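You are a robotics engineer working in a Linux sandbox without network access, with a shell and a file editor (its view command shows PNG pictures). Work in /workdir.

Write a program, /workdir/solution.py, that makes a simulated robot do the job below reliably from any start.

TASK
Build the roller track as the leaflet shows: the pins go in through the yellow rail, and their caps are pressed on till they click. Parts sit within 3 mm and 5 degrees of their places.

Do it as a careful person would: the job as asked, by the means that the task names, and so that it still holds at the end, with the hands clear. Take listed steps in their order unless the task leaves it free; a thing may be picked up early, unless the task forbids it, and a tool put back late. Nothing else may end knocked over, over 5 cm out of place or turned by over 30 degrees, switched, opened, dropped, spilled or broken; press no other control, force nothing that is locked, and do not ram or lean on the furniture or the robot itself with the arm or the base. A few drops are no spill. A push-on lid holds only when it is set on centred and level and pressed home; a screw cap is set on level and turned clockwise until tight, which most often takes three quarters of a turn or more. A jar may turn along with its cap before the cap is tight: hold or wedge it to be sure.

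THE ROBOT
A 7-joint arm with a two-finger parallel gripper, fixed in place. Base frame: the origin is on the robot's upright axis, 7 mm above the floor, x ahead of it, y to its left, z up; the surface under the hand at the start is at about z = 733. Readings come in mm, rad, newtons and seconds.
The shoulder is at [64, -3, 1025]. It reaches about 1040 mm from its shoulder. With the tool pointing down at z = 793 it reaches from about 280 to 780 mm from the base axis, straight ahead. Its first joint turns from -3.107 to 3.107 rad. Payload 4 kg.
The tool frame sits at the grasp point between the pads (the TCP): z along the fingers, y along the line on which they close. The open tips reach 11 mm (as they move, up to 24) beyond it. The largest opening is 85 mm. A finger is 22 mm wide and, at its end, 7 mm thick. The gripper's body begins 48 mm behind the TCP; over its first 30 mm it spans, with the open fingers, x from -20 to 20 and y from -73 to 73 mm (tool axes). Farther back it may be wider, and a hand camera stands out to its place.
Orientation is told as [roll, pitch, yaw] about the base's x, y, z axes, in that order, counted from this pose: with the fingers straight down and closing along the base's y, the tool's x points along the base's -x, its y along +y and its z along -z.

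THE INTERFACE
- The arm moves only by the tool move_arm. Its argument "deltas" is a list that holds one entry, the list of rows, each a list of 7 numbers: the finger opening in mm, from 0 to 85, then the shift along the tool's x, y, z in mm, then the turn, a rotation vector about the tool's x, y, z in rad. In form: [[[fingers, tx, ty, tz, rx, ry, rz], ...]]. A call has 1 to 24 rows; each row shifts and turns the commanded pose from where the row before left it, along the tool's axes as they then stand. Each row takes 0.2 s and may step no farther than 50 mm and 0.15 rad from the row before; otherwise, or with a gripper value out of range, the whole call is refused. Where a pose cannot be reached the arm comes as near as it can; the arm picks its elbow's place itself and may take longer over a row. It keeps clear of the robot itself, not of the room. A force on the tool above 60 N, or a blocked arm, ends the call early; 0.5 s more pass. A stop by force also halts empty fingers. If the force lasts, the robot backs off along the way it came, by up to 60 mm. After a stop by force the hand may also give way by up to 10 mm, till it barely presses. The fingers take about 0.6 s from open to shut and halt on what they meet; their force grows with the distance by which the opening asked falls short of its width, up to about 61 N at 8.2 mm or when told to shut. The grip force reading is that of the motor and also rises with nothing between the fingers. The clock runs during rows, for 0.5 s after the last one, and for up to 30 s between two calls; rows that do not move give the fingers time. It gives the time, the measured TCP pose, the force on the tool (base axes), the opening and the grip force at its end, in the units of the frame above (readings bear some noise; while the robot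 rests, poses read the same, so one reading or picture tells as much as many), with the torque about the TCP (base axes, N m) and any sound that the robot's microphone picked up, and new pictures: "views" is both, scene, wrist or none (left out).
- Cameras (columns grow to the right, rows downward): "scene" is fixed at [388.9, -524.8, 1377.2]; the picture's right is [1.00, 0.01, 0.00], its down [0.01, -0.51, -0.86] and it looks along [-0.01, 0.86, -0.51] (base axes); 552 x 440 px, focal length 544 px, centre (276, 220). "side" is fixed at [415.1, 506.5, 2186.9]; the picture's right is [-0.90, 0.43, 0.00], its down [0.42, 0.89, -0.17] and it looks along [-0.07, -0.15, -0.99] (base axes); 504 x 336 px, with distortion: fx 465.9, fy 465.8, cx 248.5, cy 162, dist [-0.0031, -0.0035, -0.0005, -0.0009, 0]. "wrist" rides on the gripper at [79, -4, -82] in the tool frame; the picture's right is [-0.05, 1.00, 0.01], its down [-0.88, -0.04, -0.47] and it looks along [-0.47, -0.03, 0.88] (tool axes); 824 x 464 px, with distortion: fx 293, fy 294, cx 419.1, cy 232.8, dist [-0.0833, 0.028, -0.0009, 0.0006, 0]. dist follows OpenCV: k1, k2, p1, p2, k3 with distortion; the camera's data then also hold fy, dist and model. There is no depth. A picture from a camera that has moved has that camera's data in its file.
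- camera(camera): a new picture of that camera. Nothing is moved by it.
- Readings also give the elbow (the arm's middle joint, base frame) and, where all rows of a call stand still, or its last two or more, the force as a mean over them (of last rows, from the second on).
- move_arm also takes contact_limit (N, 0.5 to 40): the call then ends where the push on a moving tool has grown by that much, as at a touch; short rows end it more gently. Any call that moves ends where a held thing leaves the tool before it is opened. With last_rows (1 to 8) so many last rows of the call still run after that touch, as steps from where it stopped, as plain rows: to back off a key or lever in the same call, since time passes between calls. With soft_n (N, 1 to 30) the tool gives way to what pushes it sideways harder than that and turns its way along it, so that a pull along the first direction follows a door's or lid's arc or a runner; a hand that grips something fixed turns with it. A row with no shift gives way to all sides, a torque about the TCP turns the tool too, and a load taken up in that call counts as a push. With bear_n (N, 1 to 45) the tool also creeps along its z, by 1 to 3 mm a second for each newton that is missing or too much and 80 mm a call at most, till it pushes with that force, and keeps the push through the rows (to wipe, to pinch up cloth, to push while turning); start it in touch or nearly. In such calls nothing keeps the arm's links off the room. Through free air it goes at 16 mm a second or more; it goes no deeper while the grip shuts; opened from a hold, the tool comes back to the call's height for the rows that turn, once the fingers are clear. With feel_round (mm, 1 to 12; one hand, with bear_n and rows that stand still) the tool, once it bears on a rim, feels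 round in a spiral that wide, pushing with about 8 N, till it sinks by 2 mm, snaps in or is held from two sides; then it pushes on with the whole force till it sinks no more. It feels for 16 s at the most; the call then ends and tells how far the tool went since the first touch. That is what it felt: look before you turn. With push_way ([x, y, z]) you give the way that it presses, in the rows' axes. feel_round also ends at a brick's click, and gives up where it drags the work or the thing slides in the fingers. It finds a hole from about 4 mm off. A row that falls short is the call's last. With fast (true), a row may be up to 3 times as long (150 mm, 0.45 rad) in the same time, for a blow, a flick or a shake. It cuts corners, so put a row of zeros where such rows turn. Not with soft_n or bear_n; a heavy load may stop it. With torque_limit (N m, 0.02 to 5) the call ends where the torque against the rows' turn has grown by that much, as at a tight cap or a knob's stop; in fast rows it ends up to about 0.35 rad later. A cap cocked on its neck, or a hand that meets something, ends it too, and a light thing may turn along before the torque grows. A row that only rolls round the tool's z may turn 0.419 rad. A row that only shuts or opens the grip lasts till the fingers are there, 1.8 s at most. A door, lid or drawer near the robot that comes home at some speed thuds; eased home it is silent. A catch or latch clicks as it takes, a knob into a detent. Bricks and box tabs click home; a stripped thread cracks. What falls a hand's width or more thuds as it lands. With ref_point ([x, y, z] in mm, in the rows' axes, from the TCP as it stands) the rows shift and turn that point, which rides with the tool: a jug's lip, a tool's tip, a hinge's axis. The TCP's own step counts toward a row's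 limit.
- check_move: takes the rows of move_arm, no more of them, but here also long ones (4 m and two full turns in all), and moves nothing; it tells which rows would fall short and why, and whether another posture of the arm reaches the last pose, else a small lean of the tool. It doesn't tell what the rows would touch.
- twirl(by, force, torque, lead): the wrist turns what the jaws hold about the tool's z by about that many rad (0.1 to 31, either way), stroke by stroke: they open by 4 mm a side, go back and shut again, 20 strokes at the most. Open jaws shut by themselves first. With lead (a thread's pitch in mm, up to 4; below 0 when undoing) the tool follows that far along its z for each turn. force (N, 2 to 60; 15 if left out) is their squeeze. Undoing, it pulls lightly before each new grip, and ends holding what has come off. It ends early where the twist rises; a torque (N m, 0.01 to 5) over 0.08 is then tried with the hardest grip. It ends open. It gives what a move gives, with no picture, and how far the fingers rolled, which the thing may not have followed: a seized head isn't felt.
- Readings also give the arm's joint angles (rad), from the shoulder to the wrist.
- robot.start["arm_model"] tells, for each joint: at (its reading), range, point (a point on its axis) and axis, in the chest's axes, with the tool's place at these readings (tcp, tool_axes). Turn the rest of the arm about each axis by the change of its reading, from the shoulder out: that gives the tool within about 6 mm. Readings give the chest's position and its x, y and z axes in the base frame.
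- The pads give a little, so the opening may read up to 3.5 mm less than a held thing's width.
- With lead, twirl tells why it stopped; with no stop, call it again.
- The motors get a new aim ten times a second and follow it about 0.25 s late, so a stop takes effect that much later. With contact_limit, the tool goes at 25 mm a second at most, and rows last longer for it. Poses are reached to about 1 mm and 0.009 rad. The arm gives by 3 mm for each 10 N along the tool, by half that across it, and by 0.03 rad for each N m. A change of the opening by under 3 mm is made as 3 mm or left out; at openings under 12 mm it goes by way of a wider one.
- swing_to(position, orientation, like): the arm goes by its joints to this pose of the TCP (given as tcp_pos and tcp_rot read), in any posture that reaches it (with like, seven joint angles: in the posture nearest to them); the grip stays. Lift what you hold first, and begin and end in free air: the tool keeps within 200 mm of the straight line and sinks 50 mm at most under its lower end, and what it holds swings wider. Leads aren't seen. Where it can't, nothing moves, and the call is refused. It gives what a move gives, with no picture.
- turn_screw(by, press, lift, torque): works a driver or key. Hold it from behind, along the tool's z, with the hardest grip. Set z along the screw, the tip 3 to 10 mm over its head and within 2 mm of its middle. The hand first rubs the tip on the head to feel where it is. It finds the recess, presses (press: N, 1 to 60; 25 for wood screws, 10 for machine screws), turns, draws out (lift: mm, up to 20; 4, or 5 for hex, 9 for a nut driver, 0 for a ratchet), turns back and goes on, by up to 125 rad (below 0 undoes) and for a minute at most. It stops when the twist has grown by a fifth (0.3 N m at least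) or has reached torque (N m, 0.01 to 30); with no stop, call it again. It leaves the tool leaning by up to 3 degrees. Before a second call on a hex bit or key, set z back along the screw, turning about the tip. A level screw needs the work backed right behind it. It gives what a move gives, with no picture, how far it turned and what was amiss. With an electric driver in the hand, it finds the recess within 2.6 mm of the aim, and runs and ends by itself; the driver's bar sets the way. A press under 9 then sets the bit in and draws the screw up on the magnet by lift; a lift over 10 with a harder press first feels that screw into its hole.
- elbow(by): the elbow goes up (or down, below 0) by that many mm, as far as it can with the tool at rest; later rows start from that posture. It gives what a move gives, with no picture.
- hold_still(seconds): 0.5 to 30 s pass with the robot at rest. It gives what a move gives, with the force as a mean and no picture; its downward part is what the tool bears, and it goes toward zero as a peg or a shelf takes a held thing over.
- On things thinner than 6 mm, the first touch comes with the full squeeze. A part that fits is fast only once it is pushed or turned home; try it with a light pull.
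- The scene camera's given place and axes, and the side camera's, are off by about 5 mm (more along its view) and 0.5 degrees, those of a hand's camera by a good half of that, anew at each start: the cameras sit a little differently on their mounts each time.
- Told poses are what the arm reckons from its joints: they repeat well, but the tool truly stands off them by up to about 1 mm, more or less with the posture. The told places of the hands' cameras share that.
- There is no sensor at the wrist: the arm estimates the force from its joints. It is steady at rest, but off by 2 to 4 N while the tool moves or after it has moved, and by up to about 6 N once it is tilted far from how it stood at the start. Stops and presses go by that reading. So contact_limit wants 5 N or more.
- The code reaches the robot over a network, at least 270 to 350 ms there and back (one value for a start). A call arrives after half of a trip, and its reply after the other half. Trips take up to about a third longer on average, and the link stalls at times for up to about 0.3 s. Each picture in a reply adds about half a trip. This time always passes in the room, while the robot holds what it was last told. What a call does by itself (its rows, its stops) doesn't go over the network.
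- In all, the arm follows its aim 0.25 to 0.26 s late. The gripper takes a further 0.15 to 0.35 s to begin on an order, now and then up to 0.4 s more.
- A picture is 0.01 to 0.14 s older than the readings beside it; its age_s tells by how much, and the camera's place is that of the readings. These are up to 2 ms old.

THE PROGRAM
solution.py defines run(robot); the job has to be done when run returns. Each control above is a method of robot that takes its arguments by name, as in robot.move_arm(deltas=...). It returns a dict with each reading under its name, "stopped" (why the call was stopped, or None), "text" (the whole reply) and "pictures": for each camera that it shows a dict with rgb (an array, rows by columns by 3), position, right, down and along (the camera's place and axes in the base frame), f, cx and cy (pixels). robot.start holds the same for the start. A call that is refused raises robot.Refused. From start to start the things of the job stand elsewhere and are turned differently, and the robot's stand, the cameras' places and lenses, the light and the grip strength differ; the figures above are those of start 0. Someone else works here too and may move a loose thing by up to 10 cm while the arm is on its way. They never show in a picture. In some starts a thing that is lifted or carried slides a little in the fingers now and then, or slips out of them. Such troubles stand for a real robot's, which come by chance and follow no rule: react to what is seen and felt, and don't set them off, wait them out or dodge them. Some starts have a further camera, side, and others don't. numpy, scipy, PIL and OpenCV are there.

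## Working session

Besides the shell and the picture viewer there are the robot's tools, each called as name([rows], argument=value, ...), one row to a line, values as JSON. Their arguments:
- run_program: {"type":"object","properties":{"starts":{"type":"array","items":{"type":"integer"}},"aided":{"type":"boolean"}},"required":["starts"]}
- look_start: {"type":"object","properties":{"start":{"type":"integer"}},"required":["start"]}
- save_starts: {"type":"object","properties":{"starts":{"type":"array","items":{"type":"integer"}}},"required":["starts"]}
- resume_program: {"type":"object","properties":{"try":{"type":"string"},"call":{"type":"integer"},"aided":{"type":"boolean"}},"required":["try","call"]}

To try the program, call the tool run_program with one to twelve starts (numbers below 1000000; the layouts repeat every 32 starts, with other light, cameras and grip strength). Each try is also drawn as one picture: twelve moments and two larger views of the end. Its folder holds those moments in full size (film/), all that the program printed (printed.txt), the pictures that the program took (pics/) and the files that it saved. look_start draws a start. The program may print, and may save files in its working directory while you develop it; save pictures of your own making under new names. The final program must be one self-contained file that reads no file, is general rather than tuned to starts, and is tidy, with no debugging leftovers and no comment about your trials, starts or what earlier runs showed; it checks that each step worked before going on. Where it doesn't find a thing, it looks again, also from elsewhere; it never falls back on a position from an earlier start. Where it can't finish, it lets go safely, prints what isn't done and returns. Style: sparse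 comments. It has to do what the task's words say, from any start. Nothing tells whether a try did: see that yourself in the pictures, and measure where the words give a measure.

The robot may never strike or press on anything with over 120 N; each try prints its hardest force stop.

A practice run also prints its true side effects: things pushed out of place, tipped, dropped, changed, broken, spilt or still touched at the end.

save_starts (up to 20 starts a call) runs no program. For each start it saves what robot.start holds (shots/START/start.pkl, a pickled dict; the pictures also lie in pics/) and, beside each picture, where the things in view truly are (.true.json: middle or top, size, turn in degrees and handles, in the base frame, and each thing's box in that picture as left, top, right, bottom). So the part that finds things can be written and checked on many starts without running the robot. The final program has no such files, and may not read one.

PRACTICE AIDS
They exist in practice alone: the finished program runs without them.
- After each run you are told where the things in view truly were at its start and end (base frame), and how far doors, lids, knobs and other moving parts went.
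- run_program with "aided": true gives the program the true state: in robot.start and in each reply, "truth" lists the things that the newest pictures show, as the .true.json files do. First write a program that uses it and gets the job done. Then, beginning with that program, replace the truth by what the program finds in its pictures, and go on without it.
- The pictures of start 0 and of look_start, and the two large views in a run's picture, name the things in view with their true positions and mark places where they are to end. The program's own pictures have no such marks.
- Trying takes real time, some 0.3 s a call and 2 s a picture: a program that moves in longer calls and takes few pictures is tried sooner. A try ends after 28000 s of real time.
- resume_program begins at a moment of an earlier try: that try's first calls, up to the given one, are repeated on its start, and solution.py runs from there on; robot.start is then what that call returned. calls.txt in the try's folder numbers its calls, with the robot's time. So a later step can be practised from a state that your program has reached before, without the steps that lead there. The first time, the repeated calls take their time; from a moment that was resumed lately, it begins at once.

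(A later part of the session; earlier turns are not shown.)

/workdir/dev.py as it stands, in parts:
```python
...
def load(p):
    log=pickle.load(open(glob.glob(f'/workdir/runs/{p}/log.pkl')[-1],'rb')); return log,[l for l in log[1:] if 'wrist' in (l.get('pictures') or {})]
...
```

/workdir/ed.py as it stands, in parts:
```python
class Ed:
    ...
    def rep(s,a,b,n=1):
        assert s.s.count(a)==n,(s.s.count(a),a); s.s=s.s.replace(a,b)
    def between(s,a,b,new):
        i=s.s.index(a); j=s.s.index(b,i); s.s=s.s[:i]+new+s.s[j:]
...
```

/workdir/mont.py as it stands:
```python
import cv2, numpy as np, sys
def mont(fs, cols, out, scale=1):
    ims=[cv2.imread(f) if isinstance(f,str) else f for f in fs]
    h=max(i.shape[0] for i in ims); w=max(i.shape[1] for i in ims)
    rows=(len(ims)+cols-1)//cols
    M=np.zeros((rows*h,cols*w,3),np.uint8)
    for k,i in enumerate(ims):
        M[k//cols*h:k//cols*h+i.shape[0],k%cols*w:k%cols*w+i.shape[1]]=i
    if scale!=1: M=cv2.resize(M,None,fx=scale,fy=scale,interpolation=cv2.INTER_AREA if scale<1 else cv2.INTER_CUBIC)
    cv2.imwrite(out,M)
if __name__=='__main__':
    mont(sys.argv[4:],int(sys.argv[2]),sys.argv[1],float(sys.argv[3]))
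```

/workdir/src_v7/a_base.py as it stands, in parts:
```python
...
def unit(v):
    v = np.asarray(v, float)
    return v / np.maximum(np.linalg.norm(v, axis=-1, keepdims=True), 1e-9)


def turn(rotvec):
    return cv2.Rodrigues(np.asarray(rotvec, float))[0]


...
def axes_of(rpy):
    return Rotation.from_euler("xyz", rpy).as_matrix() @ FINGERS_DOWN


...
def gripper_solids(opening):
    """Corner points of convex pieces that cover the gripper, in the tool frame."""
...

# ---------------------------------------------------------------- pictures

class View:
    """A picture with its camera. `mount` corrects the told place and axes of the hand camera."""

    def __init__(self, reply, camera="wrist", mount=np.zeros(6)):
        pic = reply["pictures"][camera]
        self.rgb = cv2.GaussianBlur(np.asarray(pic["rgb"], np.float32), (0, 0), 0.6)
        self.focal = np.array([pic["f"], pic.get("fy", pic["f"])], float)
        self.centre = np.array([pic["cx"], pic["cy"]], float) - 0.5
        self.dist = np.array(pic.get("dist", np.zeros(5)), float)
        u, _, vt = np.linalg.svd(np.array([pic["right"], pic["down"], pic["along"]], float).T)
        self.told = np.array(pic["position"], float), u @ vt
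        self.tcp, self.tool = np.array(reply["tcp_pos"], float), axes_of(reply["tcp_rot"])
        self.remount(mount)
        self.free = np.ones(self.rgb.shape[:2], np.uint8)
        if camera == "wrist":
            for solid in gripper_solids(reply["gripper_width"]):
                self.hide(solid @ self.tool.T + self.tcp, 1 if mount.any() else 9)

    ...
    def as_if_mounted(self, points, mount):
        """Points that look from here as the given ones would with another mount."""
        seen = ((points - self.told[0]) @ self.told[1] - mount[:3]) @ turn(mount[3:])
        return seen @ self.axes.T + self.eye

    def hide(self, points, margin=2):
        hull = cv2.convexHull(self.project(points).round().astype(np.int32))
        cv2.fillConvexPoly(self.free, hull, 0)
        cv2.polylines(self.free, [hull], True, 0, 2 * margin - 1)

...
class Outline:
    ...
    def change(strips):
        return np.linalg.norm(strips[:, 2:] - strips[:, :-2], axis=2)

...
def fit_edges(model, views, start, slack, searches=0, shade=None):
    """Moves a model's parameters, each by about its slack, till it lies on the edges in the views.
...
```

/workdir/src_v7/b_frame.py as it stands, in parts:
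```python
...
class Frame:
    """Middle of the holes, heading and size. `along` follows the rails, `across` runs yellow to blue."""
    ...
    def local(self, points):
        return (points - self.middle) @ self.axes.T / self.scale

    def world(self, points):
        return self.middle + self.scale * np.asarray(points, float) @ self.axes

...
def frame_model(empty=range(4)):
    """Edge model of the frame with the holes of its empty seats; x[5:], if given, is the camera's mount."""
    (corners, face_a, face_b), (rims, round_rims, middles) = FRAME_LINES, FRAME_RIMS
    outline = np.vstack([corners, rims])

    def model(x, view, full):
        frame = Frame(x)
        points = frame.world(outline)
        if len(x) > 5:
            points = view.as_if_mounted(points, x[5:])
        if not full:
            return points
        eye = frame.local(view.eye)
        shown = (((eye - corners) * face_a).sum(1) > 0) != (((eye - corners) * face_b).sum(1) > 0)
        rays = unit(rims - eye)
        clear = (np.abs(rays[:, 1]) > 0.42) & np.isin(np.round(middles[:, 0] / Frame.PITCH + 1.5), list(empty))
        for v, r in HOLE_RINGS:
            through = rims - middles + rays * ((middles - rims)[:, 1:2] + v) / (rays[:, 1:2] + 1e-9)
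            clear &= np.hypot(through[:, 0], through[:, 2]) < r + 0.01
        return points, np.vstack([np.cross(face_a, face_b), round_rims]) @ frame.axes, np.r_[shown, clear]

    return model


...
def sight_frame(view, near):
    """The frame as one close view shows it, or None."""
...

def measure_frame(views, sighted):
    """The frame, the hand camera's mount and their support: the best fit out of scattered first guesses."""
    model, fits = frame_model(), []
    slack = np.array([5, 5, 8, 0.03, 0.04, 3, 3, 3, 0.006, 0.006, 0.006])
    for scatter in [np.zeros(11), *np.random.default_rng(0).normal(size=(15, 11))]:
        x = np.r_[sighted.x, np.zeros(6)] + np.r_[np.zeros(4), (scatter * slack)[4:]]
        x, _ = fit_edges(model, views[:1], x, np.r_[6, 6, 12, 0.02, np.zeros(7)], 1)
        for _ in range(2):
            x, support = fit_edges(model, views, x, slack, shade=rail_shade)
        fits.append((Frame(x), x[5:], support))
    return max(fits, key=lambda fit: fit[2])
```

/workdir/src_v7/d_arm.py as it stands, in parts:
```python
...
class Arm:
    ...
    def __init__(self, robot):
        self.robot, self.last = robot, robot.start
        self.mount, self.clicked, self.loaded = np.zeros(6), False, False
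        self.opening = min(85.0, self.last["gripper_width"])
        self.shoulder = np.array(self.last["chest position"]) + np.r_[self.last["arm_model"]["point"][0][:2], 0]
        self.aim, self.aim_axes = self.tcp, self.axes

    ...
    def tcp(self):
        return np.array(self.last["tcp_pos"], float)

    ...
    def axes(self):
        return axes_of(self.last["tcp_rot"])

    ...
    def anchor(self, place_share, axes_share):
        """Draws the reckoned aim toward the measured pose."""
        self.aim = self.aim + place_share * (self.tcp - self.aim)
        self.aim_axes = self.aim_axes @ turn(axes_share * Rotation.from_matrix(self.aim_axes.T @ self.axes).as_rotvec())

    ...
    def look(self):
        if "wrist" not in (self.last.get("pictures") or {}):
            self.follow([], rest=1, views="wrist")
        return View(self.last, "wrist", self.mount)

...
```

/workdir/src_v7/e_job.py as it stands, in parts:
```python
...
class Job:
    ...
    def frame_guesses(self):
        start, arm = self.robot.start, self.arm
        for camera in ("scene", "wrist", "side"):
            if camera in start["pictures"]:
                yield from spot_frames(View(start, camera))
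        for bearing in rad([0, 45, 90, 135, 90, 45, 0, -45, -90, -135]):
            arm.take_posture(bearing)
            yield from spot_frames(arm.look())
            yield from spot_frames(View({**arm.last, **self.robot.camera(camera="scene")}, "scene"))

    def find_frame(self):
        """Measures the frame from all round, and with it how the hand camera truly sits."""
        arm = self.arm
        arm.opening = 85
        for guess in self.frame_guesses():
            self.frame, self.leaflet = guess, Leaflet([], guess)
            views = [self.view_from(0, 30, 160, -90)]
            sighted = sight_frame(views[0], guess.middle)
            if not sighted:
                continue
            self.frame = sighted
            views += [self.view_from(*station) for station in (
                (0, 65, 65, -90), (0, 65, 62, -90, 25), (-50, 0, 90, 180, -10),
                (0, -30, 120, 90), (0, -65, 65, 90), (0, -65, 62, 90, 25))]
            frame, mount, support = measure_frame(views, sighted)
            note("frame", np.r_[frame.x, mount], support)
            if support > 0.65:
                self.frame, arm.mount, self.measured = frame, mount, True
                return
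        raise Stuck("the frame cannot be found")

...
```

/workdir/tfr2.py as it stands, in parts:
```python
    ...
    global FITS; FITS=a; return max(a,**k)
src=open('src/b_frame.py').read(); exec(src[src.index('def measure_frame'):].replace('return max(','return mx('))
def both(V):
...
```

```bash
cd /workdir && sed -n 380,740p src/e_job.py
```

```text
            arm.follow([self.pose_for(part.middle + out * across, -across, -axes[:, 2]) for out in (0, 20)], step=3)

    def close_on(self, part, place, axes, width):
        arm, kind = self.arm, part.kind
        least_bite = {ROLLER: (6, 2), PIN: (4, 2.5), CAP: (np.inf, np.inf)}[kind][len(self.failed_grasps) > 2]
        through = unit(axes[:, 2] - (axes[:, 2] @ part.axis) * part.axis)

        def check_depth():
            bite = (arm.tcp + tip_reach(width) * axes[:, 2] - part.middle) @ through
            if (place - arm.tcp) @ axes[:, 2] > 2.3 and bite < least_bite:
                raise Setback(f"the fingers met something beside the {kind.name}")

        arm.settle(place - (kind.radius + 14) * axes[:, 2], axes)
        if arm.follow([(place, axes)], contact_limit=8):
            note("met", (place - arm.tcp) @ axes)
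            arm.go(arm.aim - 0.5 * axes[:, 2])
        check_depth()
        arm.jaws(width - 7 if kind is ROLLER else 0)
        note("grip", arm.width, width, arm.last["gripper_force"], (arm.tcp - place) @ axes, arm.force)
        check_depth()
        if not width - 3 < arm.width < width + 1.2:
            raise Setback(f"the fingers did not close on the {kind.name}")
        self.keep_grip(part)
        self.grip = kind, self.grip[1] * [1, 0, 1], unit(self.grip[2] * [1, 0, 1])
        arm.loaded, self.failed_grasps = True, []
        by_the_shaft = width < 1.5 * kind.radius
        self.tries_left = 0 if by_the_shaft else 3

    def check_hold(self):
        """Sees how the part sits in the fingers now, and whether it can be fitted like that."""
        view, before = self.arm.look(), self.held()
        part = find_in_hand(before, view, self.frame)
        note("hold", part.kind.name, self.frame.axes @ (part.middle - before.middle), np.degrees(part.slope - before.slope), part, self.arm.width)
        if part.support < 0.42 or not part.has_its_colour([view]) or part.distance(view.tcp + 20 * view.tool[:, 2]) > 3:
            raise BadGrip(f"the {part.kind.name} has left the finger tips")
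        self.keep_grip(part)
        if part.kind is PIN and before.slope - part.slope > rad(17):
            self.arm.follow([(self.arm.aim - 30 * UP, self.arm.aim_axes)], contact_limit=6)
            self.release(6)
            raise Dropped("the pin hung loose in the fingers and was set down")
        if not self.tries_left or part.kind is CAP and angle_between(part.axis, before.axis) > rad(20):
            raise BadGrip(f"the {part.kind.name} cannot be fitted as it is held")

    def frame_from_here(self):
        """The frame as it appears in this posture of the arm."""
        model = frame_model(set(SEATS) - self.done[ROLLER])
        x, support = fit_edges(model, [self.arm.look()], self.frame.x, (0.5, 0.5, 0.2, 0.002, 0))
        return Frame(x) if support > 0.5 and np.linalg.norm(x[:3] - self.frame.middle) < 1.5 else self.frame

    def upright_for(self, goals):
        """The way up for the hand, as near to upright as lets it take the part through these (middle, axis)."""
        def room(up):
            return self.room(self.pose_for(*goal, up) for goal in goals) - 3

        up = roomiest((turn(roll * self.frame.across) @ UP for roll in ROLLS), room)
        if room(up) < -12:
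            raise BadGrip("the hand has no room with the part held like this")
        return up

    def release(self, by):
        arm = self.arm
        arm.loaded = False
        arm.jaws(arm.width + by)
        arm.follow([(arm.aim - 35 * arm.aim_axes[:, 2], arm.aim_axes)], step=15)

    def put_back(self):
        """Lays the held part down as level as the hand can: on a free rest, a cap between the posts of a pin's."""
        arm, kind = self.arm, self.source.kind
        beds = self.beds[kind] or [self.source]

        def poses(bed, way, tilt, roll):
            lowest = bed.middle + kind.half * abs(np.sin(tilt)) * UP
            return [self.pose_for(lowest + lift * UP, sloping(way, tilt), turn(roll * level(way)) @ UP)
                    for lift in (35, 10, -0.5)]

        plans = ((bed, bed.yaw + way, tilt, roll) for tilt in ROLLS for roll in ROLLS
                 for bed in beds for way in ([0] if kind is PIN else [0, np.pi]))
        plan = roomiest(plans, lambda plan: self.room(poses(*plan)))
        over, near, down = poses(*plan)
        beds.sort(key=lambda bed: bed is plan[0])
        self.travel(*over)
        arm.settle(*near)
        arm.follow([down], step=2, contact_limit=6)
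        note("put back", self.held(), np.degrees(plan[2:]))
        if kind in self.guesses:
            self.guesses[kind].insert(0, (1, plan[0].middle, plan[0].yaw))
        self.release(6)

    # ------------------------------------------------------------ the three steps

    def lay_roller(self, index):
        arm = self.arm
        way = np.copysign(1, self.held().axis @ self.frame.across)
        goal = self.frame.seat(index) + 42 * UP, way * self.frame.across
        up = self.upright_for([goal, (self.frame.seat(index), goal[1])])
        self.travel(*self.pose_for(*goal, up))
        self.check_hold()
        frame = self.frame_from_here()
        for aside in (0, 1.2, -1.2, 2.4, -2.4):
            seat = frame.seat(index, aside)
            arm.settle(*self.pose_for(seat + 28 * UP, way * frame.across, up))
            arm.follow([self.pose_for(seat - 1.5 * UP, way * frame.across, up)], contact_limit=7)
            note("lowered", aside, frame.local(self.held().middle), frame.axes @ arm.force)
            if frame.local(self.held().middle)[2] < 4:
                break
        else:
            raise Setback("the roller does not go down between the rails")
        self.release(8)
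        if not self.seen_at_home(ROLLER, index, [arm.look()]):
            raise Dropped("the roller does not lie in its cradles")
        self.done[ROLLER].add(index)

    def insert_pin(self, index):
        arm, frame = self.arm, self.frame

        def entered(depth, aside=0, above=0):
            """The head starts high, over whatever lies beside the frame, and sinks as the pin goes in."""
            axis = unit(frame.across - UP * np.interp(depth, (8, 20, 40), (0.07, 0.025, 0)))
            hole = frame.seat(index, -Frame.HALF_WIDTH) + aside * frame.along + above * UP
            return hole + (depth - PIN.half) * frame.scale * axis, axis

        def depth_now():
            return frame.local(self.held().at(PIN.half))[1] + Frame.HALF_WIDTH

        def push_to(depth, step, *offset):
            """Goes on after a bump for as long as the pin gains ground."""
            for _ in range(8):
                start = depth_now()
                stops = [d for d in (8, 20, 40) if start + 2 < d < depth] + [depth]
                bumped = arm.follow([self.pose_for(*entered(d, *offset), up) for d in stops], step=step,
                                    contact_limit=4 + 3 * step)
                note("pin in", depth_now(), offset, frame.axes @ arm.force)
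                if not bumped or depth_now() < start + 0.7:
                    return

        before_rail = entered(-22, -22 if index else 22, 9)
        up = self.upright_for([before_rail, entered(-4), entered(40), entered(104)])
        if self.seat_of(self.held()) is None:
            self.travel(*self.pose_for(*before_rail, up))
            self.check_hold()
            frame = self.frame_from_here()
            up = self.upright_for([before_rail, entered(-4), entered(40), entered(104)])
            tip = self.grip[1] + PIN.half * frame.scale * self.grip[2]
            for offset in ((0, 0), (0, 3), (0, -3), (3, 0), (-3, 0)):
                arm.settle(*self.pose_for(*entered(-4, *offset), up), tip)
                push_to(14, 2, *offset)
                if depth_now() > 10:
                    break
        else:
            arm.follow([self.pose_for(*entered(depth_now()), up)], step=2, contact_limit=16)
            push_to(depth_now() + 10, 2)
        if depth_now() > 10:
            head = self.held().at(-52)
            axis = unit(frame.seat(index, 2 - Frame.HALF_WIDTH) - head) if depth_now() < 50 else self.held().axis
            self.keep_grip(Part(PIN, head + 52 * frame.scale * axis, axis, frame.scale))
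            try:
                push_to(99, 4)
            except Dropped:
                if depth_now() < 60:
                    raise
        if arm.loaded and depth_now() < 80:
            arm.follow([self.pose_for(*entered(d), up) for d in (40, 20, 8, -14) if d < depth_now()], step=6)
            raise Setback("the pin does not go in")
        run_up = max(30, 118 - depth_now())
        self.release(12)
        self.done[PIN].add(index)
        self.shifted_pins.add(index)
        self.push_pin_home(index, run_up)

    def push_pin_home(self, index, run_up=35):
        """Pushes on the head with the edge of the fingers, and in small circles if the pin catches in the blue
        rail. A held cap stays behind that edge."""
        arm, frame = self.arm, self.frame
        facing, aside = (np.sign(self.grip[2][0]), arm.width / 2 + 4) if arm.loaded else (1, 0)
        head = self.at_home(PIN, index).at(-PIN.half) - 11 * frame.across
        plans = ([(head + way - axes @ [0, aside, tip_reach(0) - 5], axes)
                  for way in (30 * UP - run_up * frame.across, -run_up * frame.across, 0)]
                 for axes in (hand(frame.yaw + facing * np.pi / 2, 0, roll) for roll in ROLLS))
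        over, behind, (home, axes) = roomiest(plans, self.room)
        arm.opening = 0
        self.travel(*over)
        arm.go(*behind, contact_limit=8)
        circles = [7 * np.sin(phase) * frame.along + 5 * np.cos(phase) * UP for phase in np.linspace(0, 4 * np.pi, 17)]
        for attempt, beyond in enumerate((6, 3, 6, 10, 6, 16, 22)):
            shifts = [-(14 + beyond) * frame.across, *circles, 0] if attempt else [0]
            arm.follow([(home + beyond * frame.across + shift, axes) for shift in shifts], step=6, rest=2)
            short = (head - arm.tcp) @ frame.across
            note("pushed", short, frame.axes @ arm.force)
            if short < 1.3:
                break
        arm.go(arm.aim - 14 * frame.across, step=10)
        arm.go(*over, step=20)
        if short < -5:
            self.done[PIN].discard(index)
        if not -5 <= short < 2:
            raise Setback("the pin is not felt at home")
        self.shifted_pins.discard(index)

    def press_cap(self, index):
        arm, frame, tilt = self.arm, self.frame, rad(25)

        def hooked(tilt, up):
            """The cap, tilted so that the upper edge of its bore rests on the pin just past the pin's taper."""
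            axis = -frame.across * np.cos(tilt) - up * np.sin(tilt)
            over = up * np.cos(tilt) - frame.across * np.sin(tilt)
            rest = self.at_home(PIN, index, frame).at(PIN.half - 6.3) + 7 * frame.scale * up
            return rest - frame.scale * (7.4 * axis + 7.3 * over), axis

        def way_up():
            (middle, axis), home = hooked(tilt, UP), self.at_home(CAP, index)
            up = self.upright_for([(middle + 25 * UP, axis), (middle, axis), (home.middle, home.axis)])
            place, axes = self.pose_for(home.middle, home.axis, up)
            if frame.rail_distance(place + finger_points(arm.width) @ axes.T).min() < 0.5:
                raise BadGrip("the fingers would meet the rail before the cap is home")
            return up

        up = way_up()
        if index in self.shifted_pins:
            self.push_pin_home(index)
        middle, axis = hooked(0, up)
        self.travel(*self.pose_for(middle + 14 * frame.across + 24 * UP, axis, up))
        self.check_hold()
        frame = self.frame_from_here()
        up = way_up()
        place, axes = self.pose_for(*hooked(tilt, up), up)
        arm.go(place + 9 * frame.across + 20 * up, axes, step=10)
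        arm.settle(place + 9 * frame.across + 1.5 * up, axes)
        self.shifted_pins.add(index)
        arm.clicked = False
        try:
            arm.go(place + 1.5 * up, step=3, rest=2)
            arm.go(place - 3.5 * up, step=2, rest=2)
            note("rests", frame.axes @ (arm.tcp - place), frame.axes @ arm.force)
            poses = [self.pose_for(*hooked(angle, up), up) for angle in np.linspace(tilt, 0, 9)[1:]]
            arm.follow([(place - 3.5 * up, axes) for place, axes in poses], rest=2)
            note("level", frame.axes @ (arm.tcp - poses[-1][0]), frame.axes @ arm.force)
            self.press_all_round(frame, up)
        except Setback:
            if not arm.clicked:
                if arm.loaded:
                    arm.follow([(arm.aim + 18 * frame.across, arm.aim_axes)], step=3)
                raise
        self.release(12)
        if not self.seen_at_home(CAP, index, [arm.look()]):
            self.inspected = False
        self.done[CAP].add(index)

    def press_all_round(self, frame, up):
        """Presses the cap on till it clicks. The loose pin would give way to a straight push, so the cap
        bears on it from each side in turn, slightly askew, which draws the two together."""
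        arm, ahead = self.arm, -frame.across
        side = np.cross(up, ahead)
        centre = self.held().at(4.5)

        def pose(advance, load=0, skew=0, phase=0):
            axis = unit(ahead + skew * (np.cos(phase) * up - np.sin(phase) * side))
            shift = advance * ahead + load * (np.cos(phase) * side + 0.7 * np.sin(phase) * up)
            return self.pose_for(centre + shift - 4.5 * frame.scale * axis, axis, up)

        def gone():
            return self.held().at(4.5) - centre

        arm.go(*pose(0, 11, 0.05), step=5, rest=2)
        for load, skew in np.linspace((11, 0.05), (20, 0.075), 12):
            if arm.clicked or gone() @ side > 6:
                break
            start = gone() @ ahead
            arm.follow([pose(start + 0.3 * phase, load, skew, phase) for phase in np.linspace(0, 2 * np.pi, 13)[1:]])
            note("round", load, "now", frame.axes @ gone(), "gap", frame.local(self.held().at(8))[1] - 46, frame.axes @ arm.force, arm.width, "SNAP" * arm.clicked)
        arm.follow([pose(gone() @ ahead)], step=3, rest=2)
        if not arm.clicked:
            raise Setback("the cap did not click")

    # ------------------------------------------------------------ the whole

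    def fit_one(self, kind):
        if self.arm.loaded and (not self.tries_left or self.grip[0] is not kind):
            self.put_back()
        elif not self.arm.loaded:
            self.pick(kind)
        else:
            self.fit_held(kind)

    def fit_held(self, kind):
        self.tries_left -= 1
        index = self.seat_of(self.held())
        if index is None:
            index = next(index for index in SEATS if index not in self.done[kind])
        {ROLLER: self.lay_roller, PIN: self.insert_pin, CAP: self.press_cap}[kind](index)
        if len(self.done[kind]) == 4:
            self.inspected = False

    def take_step(self):
        """Does whatever is due next. False once the track is built and seen to be."""
        kind = next((kind for kind in self.done if len(self.done[kind]) < 4), None)
        if self.cramped:
            self.arm.take_posture(heading(self.arm.tcp - self.arm.shoulder))
            self.cramped = False
        elif not self.measured:
            self.find_frame()
            self.inspected = True
        elif not self.overview:
            self.survey()
        elif not self.inspected:
            self.inspect()
        elif kind:
            self.fit_one(kind)
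        else:
            return False
        return True

    def build(self):
        setbacks = most_fitted = 0
        for _ in range(160):
            try:
                if not self.take_step():
                    return
            except (Setback, self.robot.Refused) as trouble:
                note("SETBACK", str(trouble))
                print(f"Setback: {trouble}")
                setbacks += 1
                if setbacks > 10:
                    raise Stuck(trouble)
                if isinstance(trouble, BadGrip):
                    self.tries_left = 0
                if isinstance(trouble, Dropped):
                    self.fallen, self.overview, self.inspected = self.held(), None, False
                self.arm.anchor(1, 1)
                self.cramped = "out of reach" in str(trouble)
            fitted = len(self.fitted_parts())
            if fitted > most_fitted:
                setbacks, most_fitted = 0, fitted
        raise Stuck("the parts do not stay in place")

    def stand_clear(self):
        """Puts down what is still held and takes the hand away."""
        for _ in range(3):
            try:
                if self.arm.loaded:
                    self.put_back()
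                if self.measured:
                    self.view_from(-40, 25, 170, -90)
                return
            except (Setback, self.robot.Refused):
                self.arm.anchor(1, 1)


def run(robot):
    job = Job(robot)
    try:
        job.build()
        print("The track is built: four rollers, four pins, and four caps that clicked.")
    except Stuck as trouble:
        left = ", ".join(f"{4 - len(seats)} {kind.name}s" for kind, seats in job.done.items())
        print(f"Not finished, as {trouble}. Still to be fitted: {left}.")
    job.stand_clear()
```

```bash
cd /workdir && cat tfr.py | head -40; cat ttilt.py | head -50; cat logger.py; cat onlyframe.py; cat replay.py
```

```text
from replay import *
from scipy.optimize import least_squares
import copy
SL=np.array((5,5,8,.03,.04,3,3,3,.006,.006,.006)); S1=(10,10,15,.08,0)
def first(V):
    fr=spot_frames(V[0],V[0].tcp,300)
    return fit_edges(frame_model(),V[:1],fr[0].x,S1,shade=rail_shade)[0]
def old(V,x0):
    x=np.r_[x0,np.zeros(6)]
    for _ in range(2): x,s=fit_edges(frame_model(),V,x,SL,shade=rail_shade)
    return x,s
def new(views,x0):
    rough=Frame(x0); model=frame_model(); start=np.r_[x0,np.zeros(6)]
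    targets=[]
    for view in views:
        fits=(fit_edges(model,[view],np.r_[rough.world((u,v,0)),x0[3:]],S1,shade=rail_shade) for u,v in product((0,-10,10,-20,20),repeat=2))
        best=None,0
        for fit in fits:
            if fit[1]>best[1]: best=fit
            if fit[1]>0.8: break
        if best[1]>0.65: targets.append((view,view.project(model(best[0],view,False))[::8]))
    def misses(x):
        return np.concatenate([(x-start)/SL]+[(view.project(model(x,view,False))[::8]-uv).ravel()/3 for view,uv in targets])
    x=least_squares(misses,start,x_scale=SL,loss='cauchy').x
    for _ in range(2): x,s=fit_edges(model,views,x,SL,shade=rail_shade)
    return x,s,len(targets)
def scat(views,x0):
    model=frame_model(); rng=np.random.default_rng(0); best=None,0
    for k in range(40):
        x=np.r_[x0,np.zeros(6)]+SL*rng.normal(size=11)*min(k,1.3)
        x=fit_edges(model,views[:1],x,np.r_[S1,np.zeros(6)],shade=rail_shade)[0]
        for _ in range(2): x,s=fit_edges(model,views,x,SL,shade=rail_shade)
        if s>best[1]: best=x,s
        if s>.78: break
    return (*best,k)
def perturb(R,m):
    out=[]
    for r in R:
        v=View(r,mount=m); p=dict(r['pictures']['wrist']); p['position']=v.eye; p['right'],p['down'],p['along']=v.axes.T
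        out.append({**r,'pictures':{'wrist':p}})
from tfr import *
def tilt_model():
    base=frame_model()
    def model(x,view,full):
        out=base(x[:5],view,full); P=out[0] if full else out
        P=view.as_if_mounted((P-x[:3])@turn(np.r_[x[11:13],0]).T+x[:3],x[5:11])
        return (P,*out[1:]) if full else P
    return model
for d in sorted(glob.glob('runs/04[234]_*'))[int(sys.argv[1])::2]:
    s=d.split('start')[1]
    if not os.path.exists(f'frs/{s}.pkl'):
        R=replies(d.split('/')[1]); pickle.dump([R[k] for k in sorted(R)[1:8]],open(f'frs/{s}.pkl','wb'))
time.sleep(15)
out=[]
for p in sorted(glob.glob('frs/*.pkl'))[int(sys.argv[1])::2]:
    V=[View(r) for r in pickle.load(open(p,'rb'))]; f,m,s0=measure_frame(V,sight_frame(V[0],V[0].tcp))
    x0=x=np.r_[f.x,m,0,0]
    for _ in range(4): x,s1=fit_edges(tilt_model(),V,x,np.r_[SL,.005,.005])
    out.append(np.r_[int(p[4:-4]),s0,s1,x[11:]*1000,(x-x0)[[0,1,2,5,6,7]],x])
np.save(f'/tmp/tilt{sys.argv[1]}.npy',out)
import pickle, traceback, time as _time
np.set_printoptions(suppress=True,precision=2,linewidth=200)
KN={'mean force','time','tcp_pos','tcp_rot','contact_force','torque','gripper_width','gripper_force','stopped','text','pictures','joint angles','elbow','chest position','chest axes','truth',"joints allow a turn about the tool's z of",'stops so far','_call','_tag'}
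Arm.force=property(lambda s: np.array(s.last.get('mean force', s.last['contact_force']), float))
class Logged:
    def __init__(s,r): s.r=r; s.log=[r.start]; s.start=r.start; s.Refused=r.Refused
    def __getattr__(s,n):
        def f(**k):
            L=getattr(s.r,n)(**k)
            L['_call']=(n,k); L['_tag']='>'.join(fr.name for fr in traceback.extract_stack()[:-1] if fr.filename.endswith('solution.py') and fr.name not in('run','follow','<module>','build','take_step','fit_one','fit_held','g'))
            s.log.append(L)
            x={a:b for a,b in L.items() if a not in KN and (a,b)!=('heard','snap') and not a.startswith('stopped')}
            if x or L.get('stopped'): note('  !!',L['_tag'],str(L.get('stopped'))[:60],str(x)[:200] if x else '')
            return L
        return f
def _truth(part):
    for l in LOG[::-1][:6]:
        T=[np.array(t['centre']) for t in l.get('truth') or [] if t['name'].endswith(part.kind.name)]
        if T:
            e=min((part.middle-c for c in T),key=np.linalg.norm)
            if np.linalg.norm(e)<25: return ' err'+_f(turn(-part.yaw*UP)@e)
    return ''
def _f(a):
    if isinstance(a,Part): return '<%.0f,%.0f,%.1f y%.0f s%.0f @%.2f%s>'%(*a.middle,np.degrees(a.yaw)%360,np.degrees(a.slope),a.support,_truth(a))
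    if isinstance(a,(float,np.floating)): return '%.2f'%a
    if isinstance(a,np.ndarray): return '['+' '.join(('%.2f' if abs(x)<1 else '%.1f')%x for x in a.ravel())+']'
    if isinstance(a,(list,tuple)): return '('+' '.join(map(_f,a))+')'
    return str(a)
def note(*a):
    open('notes.txt','a').write('#%d '%(len(LOG)-1)+' '.join(map(_f,a))+'\n')
_run=run
def run(robot):
    global LOG
    r=Logged(robot); LOG=r.log
    try: _run(r)
    finally:
        print('calls',len(r.log),'pics',sum(len(l.get('pictures') or {}) for l in r.log),'time',r.log[-1].get('time'),'cpu',round(_time.process_time()))
        pickle.dump(r.log,open('log.pkl','wb'))
def run(robot):
    job=Job(robot)
    for _ in range(3): job.take_step()
    for kind in (CAP,PIN,ROLLER):
        for g in job.guess_from_overview(kind)[:2]: job.look_over(kind,g)
from dev import *
def replies(run):
    d=f'/workdir/runs/{run}/pics/'
    out={}
    j0=json.load(open(d+'000_wrist.json'))
    A0=np.array([j0['right'],j0['down'],j0['along']]).T
    inT=FINGERS_DOWN.T@A0; off=np.array([79,-4,-82.])
    s=f"/workdir/shots/{run.split('start')[1]}/start.pkl"
    if os.path.exists(s):
        st=pickle.load(open(s,'rb')); T=axes_of(st['tcp_rot']); inT=T.T@A0; off=(np.array(j0['position'])-st['tcp_pos'])@T
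    for f in sorted(glob.glob(d+'*_wrist.json')):
        j=json.load(open(f)); j['rgb']=cv2.imread(f[:-4]+'png')[...,::-1]
        T=np.array([j['right'],j['down'],j['along']]).T@inT.T
        u,_,vt=np.linalg.svd(T); T=u@vt
        out[int(os.path.basename(f).split('_')[0])]=dict(pictures={'wrist':j},tcp_pos=j['position']-T@off,tcp_rot=rpy_of(T),gripper_width=85)
    return out
```

```bash
cd /workdir && cat > tjo.py <<'EOF'
from dev import *
np.set_printoptions(suppress=True,precision=2,linewidth=200)
SL=np.array((5,5,8,.03,.04,3,3,3,.006,.006,.006))
def joint_lines(start,r):
    m=start['arm_model']; R,t=np.eye(3),np.zeros(3); out=[]
    for at,p,a,q in zip(m['at'],np.array(m['point'],float),np.array(m['axis'],float),r['joint angles']):
        pw,aw=R@p+t,unit(R@a); out.append((pw+r['chest position'],aw))
        Q=turn(aw*(q-at)); R,t=Q@R,Q@(t-pw)+pw
    return out,R@np.array(m['tcp'])+t+r['chest position']
def mk(kind):
    base=frame_model()
    def model(x,view,full):
        out=base(x[:5],view,full); P=out[0] if full else out
        if kind=='tool': P=(P-view.tcp)@turn(np.r_[x[11:13],0])+view.tcp
        if kind=='joint':
            for (p,a),d in zip(view.lines[1:6],x[11:]): P=(P-p)@turn(a*d)+p
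        if kind=='scale':
            f=Frame(x); P=f.world(f.local(P)*np.r_[1,1+x[11:13]])
        P=view.as_if_mounted(P,x[5:11])
        return (P,*out[1:]) if full else P
    return model
if __name__=='__main__':
  for run in sys.argv[1:]:
    L=pickle.load(open(f'runs/{run}/log.pkl','rb'))
    R=[r for r in L[1:] if 'find_frame' in r['_tag'] and 'wrist' in (r.get('pictures') or {})][:7]
    V=[View(r) for r in R]
    for v,r in zip(V,R): v.lines,t=joint_lines(L[0],r)
    print(run,'fk',t-v.tcp,'age',[round(r['pictures']['wrist'].get('age_s',0),2) for r in R])
    f,m,s0=measure_frame(V,sight_frame(V[0],V[0].tcp))
    sc=np.r_[1,1,1,1000,100,1,1,1,1000,1000,1000]
    print('base',round(s0,3),np.r_[f.x,m]*sc)
    for kind,n,sl in (('tool',2,.005),('joint',5,.003),('scale',2,.03)):
        x=np.r_[f.x,m,np.zeros(n)]
        for _ in range(3): x,s1=fit_edges(mk(kind),V,x,np.r_[SL,[sl]*n],shade=rail_shade)
        print(kind,round(s1,3),x[:11]*sc,x[11:]*1000)
    del L
EOF
python3 tjo.py 046_start1015 042_start371 042_start335 2>&1 | tail -20; grep -il "frame\|rail" runs/046_start1015/* | head
```

```text
046_start1015 fk [-0.04  0.44 -0.21] age [0.09, 0.11, 0.1, 0.1, 0.1, 0.12, 0.09]
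base 0.715 [492.27 432.3  783.23 840.29  98.19  -0.97  -3.97   4.3   -4.7    5.58 -15.93]
tool 0.789 [492.62 431.29 784.81 839.74  98.25  -1.12  -2.35   2.72   0.4    7.18 -14.29] [-8.6  -2.78]
joint 0.93 [493.31 429.5  784.13 826.31  98.26   1.33  -2.42   2.1    0.15  -4.38   0.9 ] [ 2.05 -0.44 -0.35  7.43  0.61]
scale 0.741 [492.31 432.32 783.35 840.79  98.27  -1.3   -4.2    4.27  -5.4    7.15 -16.08] [  0.6 -25.1]
042_start371 fk [-0.54 -0.12 -0.88] age [0.02, 0.05, 0.02, 0.05, 0.05, 0.05, 0.02]
base 0.792 [551.15 158.48 778.22 710.57  92.13   3.52  -0.33  -6.96   1.06 -10.09  10.88]
tool 0.885 [551.18 159.08 777.99 712.99  91.99   3.15  -0.52  -6.45   0.68  -8.74   8.32] [ 6.11 -1.96]
joint 0.915 [552.39 159.48 778.12 725.68  92.1    0.94  -1.23  -5.75  -2.49   2.75  -4.65] [-0.83  2.02 -2.06 -5.09 -0.45]
scale 0.794 [551.16 158.48 778.29 710.26  92.11   3.41  -0.03  -6.98   2.07  -9.63  11.16] [-1.37 10.18]
Traceback (most recent call last):
  File "/workdir/tjo.py", line 24, in <module>
    L=pickle.load(open(f'runs/{run}/log.pkl','rb'))
                  ~~~~^^^^^^^^^^^^^^^^^^^^^^^^^^^^
FileNotFoundError: [Errno 2] No such file or directory: 'runs/042_start335/log.pkl'
runs/046_start1015/log.pkl
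runs/046_start1015/notes.txt
runs/046_start1015/solution.pygrep: runs/046_start1015/film: Is a directory
grep: runs/046_start1015/pics: Is a directory
```

```bash
cd /workdir && ls runs/*/log.pkl | wc -l; ls runs/*/log.pkl | sed 's/runs.//;s/.log.pkl//' | tr '\n' ' '; df -h . | tail -1; python3 - <<'EOF'
import pickle,glob
n=0;ks=[]
for p in glob.glob('/workdir/frs/*.pkl'):
    R=pickle.load(open(p,'rb'))
    if 'joint angles' in R[0]: ks.append(p.split('/')[-1][:-4])
print(len(ks),sorted(map(int,ks)))
import numpy as np
np.set_printoptions(suppress=True,precision=3)
for s in glob.glob('/workdir/shots/*/start.pkl')[:2]:
    st=pickle.load(open(s,'rb')); m=st['arm_model']; print({k:np.round(v,3).tolist() if k!='note' and not isinstance(v,str) else v for k,v in m.items() if k in('at','point','axis','tcp')}, st['chest axes'])
EOF
cat dev.py | head -20
```

```text
127
018_start33 018_start35 018_start44 018_start73 018_start82 018_start88 021_start15 021_start25 021_start33 021_start4 021_start44 021_start73 022_start4 023_start4 024_start44 025_start11 025_start14 025_start15 025_start26 025_start27 025_start30 025_start4 025_start44 026_start14 026_start26 027_start130 027_start131 027_start146 027_start147 027_start148 027_start149 027_start152 027_start157 028_start135 028_start136 028_start137 028_start138 028_start139 028_start140 028_start141 028_start143 028_start150 028_start155 028_start156 028_start158 029_start136 030_start136 031_start136 032_start128 032_start129 032_start133 032_start134 032_start136 032_start144 032_start145 032_start151 033_start136 034_start129 034_start132 034_start133 034_start134 034_start136 034_start143 034_start153 034_start159 035_start160 035_start161 035_start164 035_start165 035_start166 035_start176 035_start177 035_start183 035_start185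 035_start191 036_start194 036_start199 036_start200 036_start203 036_start207 036_start210 036_start211 036_start216 036_start218 036_start220 036_start221 036_start222 037_start239 037_start242 037_start248 037_start249 037_start250 037_start254 037_start271 037_start274 037_start280 037_start281 038_start303 038_start306 038_start312 038_start313 038_start335 038_start344 038_start345 042_start352 042_start356 042_start365 042_start371 042_start374 042_start375 042_start376 042_start377 042_start378 042_start379 043_start1000 043_start1001 043_start1002 043_start1003 043_start1004 043_start1005 043_start1006 043_start1007 043_start380 043_start381 043_start382 043_start383 046_start1015 /dev/vda        252G   27G   55G  34% /
0 []
{'at': [1.145, 0.272, 0.009, 1.378, -0.002, 1.491, 2.004], 'point': [[60.0, 0.0, -128.4], [64.9, -2.2, 0.0], [94.0, 46.6, 202.6], [111.6, 100.8, 405.3], [193.2, 292.0, 388.8], [237.4, 387.9, 380.4], [237.2, 388.0, 212.9]], 'axis': [[0.0, 0.0, 1.0], [-0.911, 0.413, 0.0], [-0.111, -0.245, -0.963], [-0.907, 0.42, -0.002], [-0.419, -0.904, 0.079], [-0.907, 0.42, 0.0], [0.0, -0.0, 1.0]], 'tcp': [237.2, 388.0, 70.9]} [[1.0, 0.0, 0.0], [0.0, 1.0, 0.0], [0.0, 0.0, 1.0]]
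{'at': [0.381, 0.484, -0.292, 1.363, 0.137, 1.313, 2.466], 'point': [[60.0, 0.0, -128.4], [62.0, -5.0, 0.0], [155.3, 25.5, 186.2], [242.5, 67.0, 373.2], [395.9, 198.3, 321.2], [475.7, 262.6, 294.3], [475.5, 263.0, 126.9]], 'axis': [[0.0, 0.0, 1.0], [-0.372, 0.928, 0.0], [-0.432, -0.173, -0.885], [-0.593, 0.794, 0.134], [-0.754, -0.606, 0.254], [-0.626, 0.78, 0.002], [0.0, -0.002, 1.0]], 'tcp': [475.5, 263.3, -15.2]} [[1.0, 0.0, 0.0], [0.0, 1.0, 0.0], [0.0, 0.0, 1.0]]
import glob, pickle, json, os, sys, time
import numpy as np, cv2
np.set_printoptions(suppress=True,precision=2,linewidth=200)
for _f in sorted(glob.glob('/workdir/src/*.py')): exec(compile(open(_f).read(),_f,'exec'))
from mont import mont
def bgr(v): return np.clip(v.rgb[...,::-1],0,255).astype(np.uint8).copy()
def draw(v,items,k=2,crop=None,mask=False):
    im=bgr(v)
    if mask:
        im=(255*(im/255.)**.6).astype(np.uint8)
    im=cv2.resize(im,None,fx=k,fy=k,interpolation=cv2.INTER_CUBIC)
    if mask:
        cs,_=cv2.findContours(cv2.resize(1-v.free,None,fx=k,fy=k,interpolation=cv2.INTER_NEAREST),cv2.RETR_LIST,cv2.CHAIN_APPROX_NONE); cv2.drawContours(im,cs,-1,(255,0,255),1)
    for model,x in items:
        P,T,ok=model(x,v,True); uv=v.project(P); ok=ok&v.sees(uv)
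        for q in uv[ok]: cv2.circle(im,tuple((((q+.5)*k-.5)*16).round().astype(int)),14,(0,255,0),-1,cv2.LINE_AA,4)
    if crop is not None:
        c,h,w=crop; c=np.array(c)*k
        im=cv2.getRectSubPix(im,(int(2*w*k),int(2*h*k)),(float(round(c[0]))-.5,float(round(c[1]))-.5))
    return im
```

```bash
cd /workdir && cat > mkfr2.py <<'EOF'
import pickle,glob,os
os.makedirs('frj',exist_ok=True)
for p in sorted(glob.glob('runs/*/log.pkl'))[::-1]:
    s=p.split('start')[1].split('/')[0]
    if os.path.exists(f'frj/{s}.pkl') or int(p[5:8])<27: continue
    L=pickle.load(open(p,'rb'))
    R=[r for r in L[1:] if 'find_frame' in r.get('_tag','') and 'view_from' in r.get('_tag','') and 'wrist' in (r.get('pictures') or {})][:7]
    if len(R)<7: continue
    O=[r for r in L[1:] if 'look_over' in r.get('_tag','') and 'wrist' in (r.get('pictures') or {})]
    pickle.dump((L[0]['arm_model'],R,O),open(f'frj/{s}.pkl','wb'))
    del L
EOF
python3 mkfr2.py; ls frj | wc -l; cat ed.py
```

```text
92
class Ed:
    def __init__(s,f): s.f='/workdir/src/'+f if '/' not in f else f; s.s=open(s.f).read()
    def rep(s,a,b,n=1):
        assert s.s.count(a)==n,(s.s.count(a),a); s.s=s.s.replace(a,b)
    def between(s,a,b,new):
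        i=s.s.index(a); j=s.s.index(b,i); s.s=s.s[:i]+new+s.s[j:]
    def __enter__(s): return s
    def __exit__(s,t,*a):
        if t is None: open(s.f,'w').write(s.s)
```

```bash
cd /workdir && python3 - <<'EOF'
from ed import Ed
with Ed('a_base.py') as e:
    e.rep('''# ---------------------------------------------------------------- pictures
''','''class Posture:
    """The tool's told pose in a reply, and how it shifts and turns with each joint."""

    def __init__(self, reply, model):
        self.tcp, self.axes = np.array(reply["tcp_pos"], float), axes_of(reply["tcp_rot"])
        origin, axes, sway = np.array(reply["chest position"], float), np.array(reply["chest axes"], float).T, []
        for at, point, axis, angle in zip(model["at"], model["point"], model["axis"], reply["joint angles"]):
            point, axis = origin + axes @ point, unit(axes @ axis)
            sway.append(np.r_[np.cross(axis, self.tcp - point), axis])
            bend = turn((angle - at) * axis)
            origin, axes = point + bend @ (origin - point), bend @ axes
        self.sway = np.array(sway)

    def corrected(self, zeros, *pose):
        """The tool's pose, or a told one that rides with it, if the joints' zeros are off by so much."""
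        (place, axes), change = pose or (self.tcp, self.axes), zeros @ self.sway
        bend = turn(change[3:])
        return self.tcp + change[:3] + bend @ (place - self.tcp), bend @ axes


# ---------------------------------------------------------------- pictures
''')
    e.between('''    """A picture with its camera. `mount`''','''        pic = reply''','''    """A picture with its camera. `errors` are those of the hand camera's mount and of the joints' zeros."""

    def __init__(self, reply, camera, arm_model, errors=np.zeros(13)):
''')
    e.between('''        self.told = np.array(pic''','''    def hide(''','''        self.told, self.posture = (np.array(pic["position"], float), u @ vt), Posture(reply, arm_model)
        self.tcp, self.tool = self.posture.corrected(errors[6:])
        self.eye, self.axes = self.placed(errors)
        self.free = np.ones(self.rgb.shape[:2], np.uint8)
        if camera == "wrist":
            for solid in gripper_solids(reply["gripper_width"]):
                self.hide(solid @ self.tool.T + self.tcp, 1 if errors.any() else 9)

    def placed(self, errors):
        eye, axes = self.posture.corrected(errors[6:], *self.told)
        return eye + axes @ errors[:3], axes @ turn(errors[3:6])

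    def as_if(self, points, errors):
        """Points that look from here as the given ones would with other errors."""
        eye, axes = self.placed(errors)
        return (points - eye) @ axes @ self.axes.T + self.eye

''')
with Ed('b_frame.py') as e:
    e.rep("x[5:], if given, is the camera's mount.","x[5:], if given, are the views' errors.")
    e.rep("as_if_mounted","as_if")
    i=e.s.index('def measure_frame')
    e.s=e.s[:i]+'''def measure_frame(views, sighted):
    """The frame, the views' errors and their support: the best fit out of scattered first guesses."""
    model, fits = frame_model(), []
    slack = np.array([5, 5, 8, 0.03, 0.04, 3, 3, 3, 0.006, 0.006, 0.006])
    joint_slack = np.array([0, 1, 1, 1, 1, 1, 0]) * 0.003
    for scatter in [np.zeros(11), *np.random.default_rng(0).normal(size=(15, 11))]:
        x = np.r_[sighted.x, np.zeros(13)] + np.r_[np.zeros(4), (scatter * slack)[4:], np.zeros(7)]
        x, _ = fit_edges(model, views[:1], x, np.r_[6, 6, 12, 0.02, np.zeros(14)], 1)
        for share in (0, 1):
            x, support = fit_edges(model, views, x, np.r_[slack, share * joint_slack], shade=rail_shade)
        fits.append((x, support))
    x, support = fit_edges(model, views, max(fits, key=lambda fit: fit[1])[0], np.r_[slack, joint_slack], shade=rail_shade)
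    return Frame(x), x[5:], support
'''
with Ed('d_arm.py') as e:
    e.rep('''        self.robot, self.last = robot, robot.start
        self.mount, self.clicked, self.loaded = np.zeros(6), False, False''','''        self.robot, self.last, self.model = robot, robot.start, robot.start["arm_model"]
        self.errors, self.clicked, self.loaded = np.zeros(13), False, False''')
    e.rep('self.last["arm_model"]["point"]','self.model["point"]')
    e.rep('return np.array(self.last["tcp_pos"], float)','return Posture(self.last, self.model).corrected(self.errors[6:])[0]')
    e.rep('return axes_of(self.last["tcp_rot"])','return Posture(self.last, self.model).corrected(self.errors[6:])[1]')
    e.rep('View(self.last, "wrist", self.mount)','View(self.last, "wrist", self.model, self.errors)')
with Ed('e_job.py') as e:
    e.rep('View(start, camera)','View(start, camera, arm.model)')
    e.rep('''camera(camera="scene")}, "scene"))''','''camera(camera="scene")}, "scene", arm.model))''')
    e.rep('and with it how the hand camera truly sits.','and with it the errors of the hand camera and of the joints.')
    e.rep('frame, mount, support = measure','frame, errors, support = measure')
    e.rep('np.r_[frame.x, mount]','np.r_[frame.x, errors[:3], 1000*errors[3:]]')
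    e.rep('''self.frame, arm.mount, self.measured = frame, mount, True
''','''self.frame, arm.errors, self.measured = frame, errors, True
                arm.anchor(1, 1)
''')
EOF
grep -n mount src/*.py
cat > tjo2.py <<'EOF'
from dev import *
SL=np.array((5,5,8,.03,.04,3,3,3,.006,.006,.006)); JS=np.array([0,1,1,1,1,1,0.])
out={}
for p in sorted(glob.glob('frj/*.pkl'))[int(sys.argv[1])::2]:
    m,R,O=pickle.load(open(p,'rb')); V=[View(r,'wrist',m) for r in R]
    t=time.time(); f,e,s=measure_frame(V,sight_frame(V[0],V[0].tcp)); t=time.time()-t
    x=np.r_[f.x,e]; res={'new':(x,s),'t':t}
    y=x.copy()
    for _ in range(4): y,s2=fit_edges(frame_model(),V,y,np.r_[SL,JS*.003])
    res['more']=(y,s2)
    y=np.r_[x[:11],np.zeros(7)]
    for _ in range(2): y,s2=fit_edges(frame_model(),V,y,np.r_[SL,JS*0],shade=rail_shade)
    res['old']=(y,s2)
    out[int(p[4:-4])]=res
pickle.dump(out,open(f'/tmp/jo{sys.argv[1]}.pkl','wb'))
EOF
export OMP_NUM_THREADS=1 OPENBLAS_NUM_THREADS=1; (python3 tjo2.py 0 & python3 tjo2.py 1; wait) 2>&1 | tail
cat > tjo3.py <<'EOF'
import pickle,numpy as np
np.set_printoptions(suppress=True,precision=2,linewidth=200)
D={**pickle.load(open('/tmp/jo0.pkl','rb')),**pickle.load(open('/tmp/jo1.pkl','rb'))}
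sc=np.r_[1,1,1,[1000]*10]
print('t',np.mean([d['t'] for d in D.values()]))
for k in('old','new','more'):
    X=np.array([d[k][0][5:]*sc for d in D.values()]); S=[d[k][1] for d in D.values()]
    print(k,np.percentile(S,[0,5,25,50,100])); print('  mean',X.mean(0)); print('  sd',X.std(0))
for a,b in(('new','old'),('more','new')):
    X=np.array([(d[a][0]-d[b][0])[5:]*sc for d in D.values()]); print(a,b,X.mean(0),X.std(0),abs(X).max(0),sep='\n')
EOF
python3 tjo3.py
```

```text
src/a_base.py:94:    """A picture with its camera. `errors` are those of the hand camera's mount and of the joints' zeros."""
t 6.820405060830324
old [0.71 0.83 0.91 0.93 0.96]
  mean [ 1.27  0.72 -0.31  0.49 -0.78 -0.05  0.    0.    0.    0.    0.    0.    0.  ]
  sd [1.83 1.66 3.75 3.16 3.68 4.42 0.   0.   0.   0.   0.   0.   0.  ]
new [0.87 0.89 0.92 0.93 0.96]
  mean [ 1.24  0.74 -0.34  0.5  -0.73 -0.18  0.    0.62 -0.23 -0.43 -0.04 -0.03  0.  ]
  sd [1.82 1.65 3.64 3.04 3.25 3.39 0.   1.42 1.7  1.64 1.48 1.42 0.  ]
more [0.87 0.89 0.92 0.93 0.96]
  mean [ 1.24  0.74 -0.33  0.49 -0.74 -0.19  0.    0.74 -0.26 -0.53 -0.04 -0.01  0.  ]
  sd [1.83 1.65 3.64 3.05 3.31 3.41 0.   1.79 1.8  2.15 1.51 1.58 0.  ]
new
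old
[-0.03  0.03 -0.02  0.01  0.04 -0.13  0.    0.62 -0.23 -0.43 -0.04 -0.03  0.  ]
[0.62 0.28 0.42 0.86 3.07 3.77 0.   1.42 1.7  1.64 1.48 1.42 0.  ]
[ 2.44  1.73  2.25  5.29 12.09 17.63  0.    5.47  6.12  6.24  7.31  3.34  0.  ]
more
new
[-0.   -0.    0.   -0.01 -0.   -0.01  0.    0.12 -0.03 -0.1  -0.    0.02  0.  ]
[0.05 0.02 0.02 0.05 0.21 0.18 0.   0.49 0.14 0.59 0.08 0.28 0.  ]
[0.24 0.09 0.05 0.2  0.91 0.67 0.   2.94 0.63 3.69 0.46 1.32 0.  ]
```

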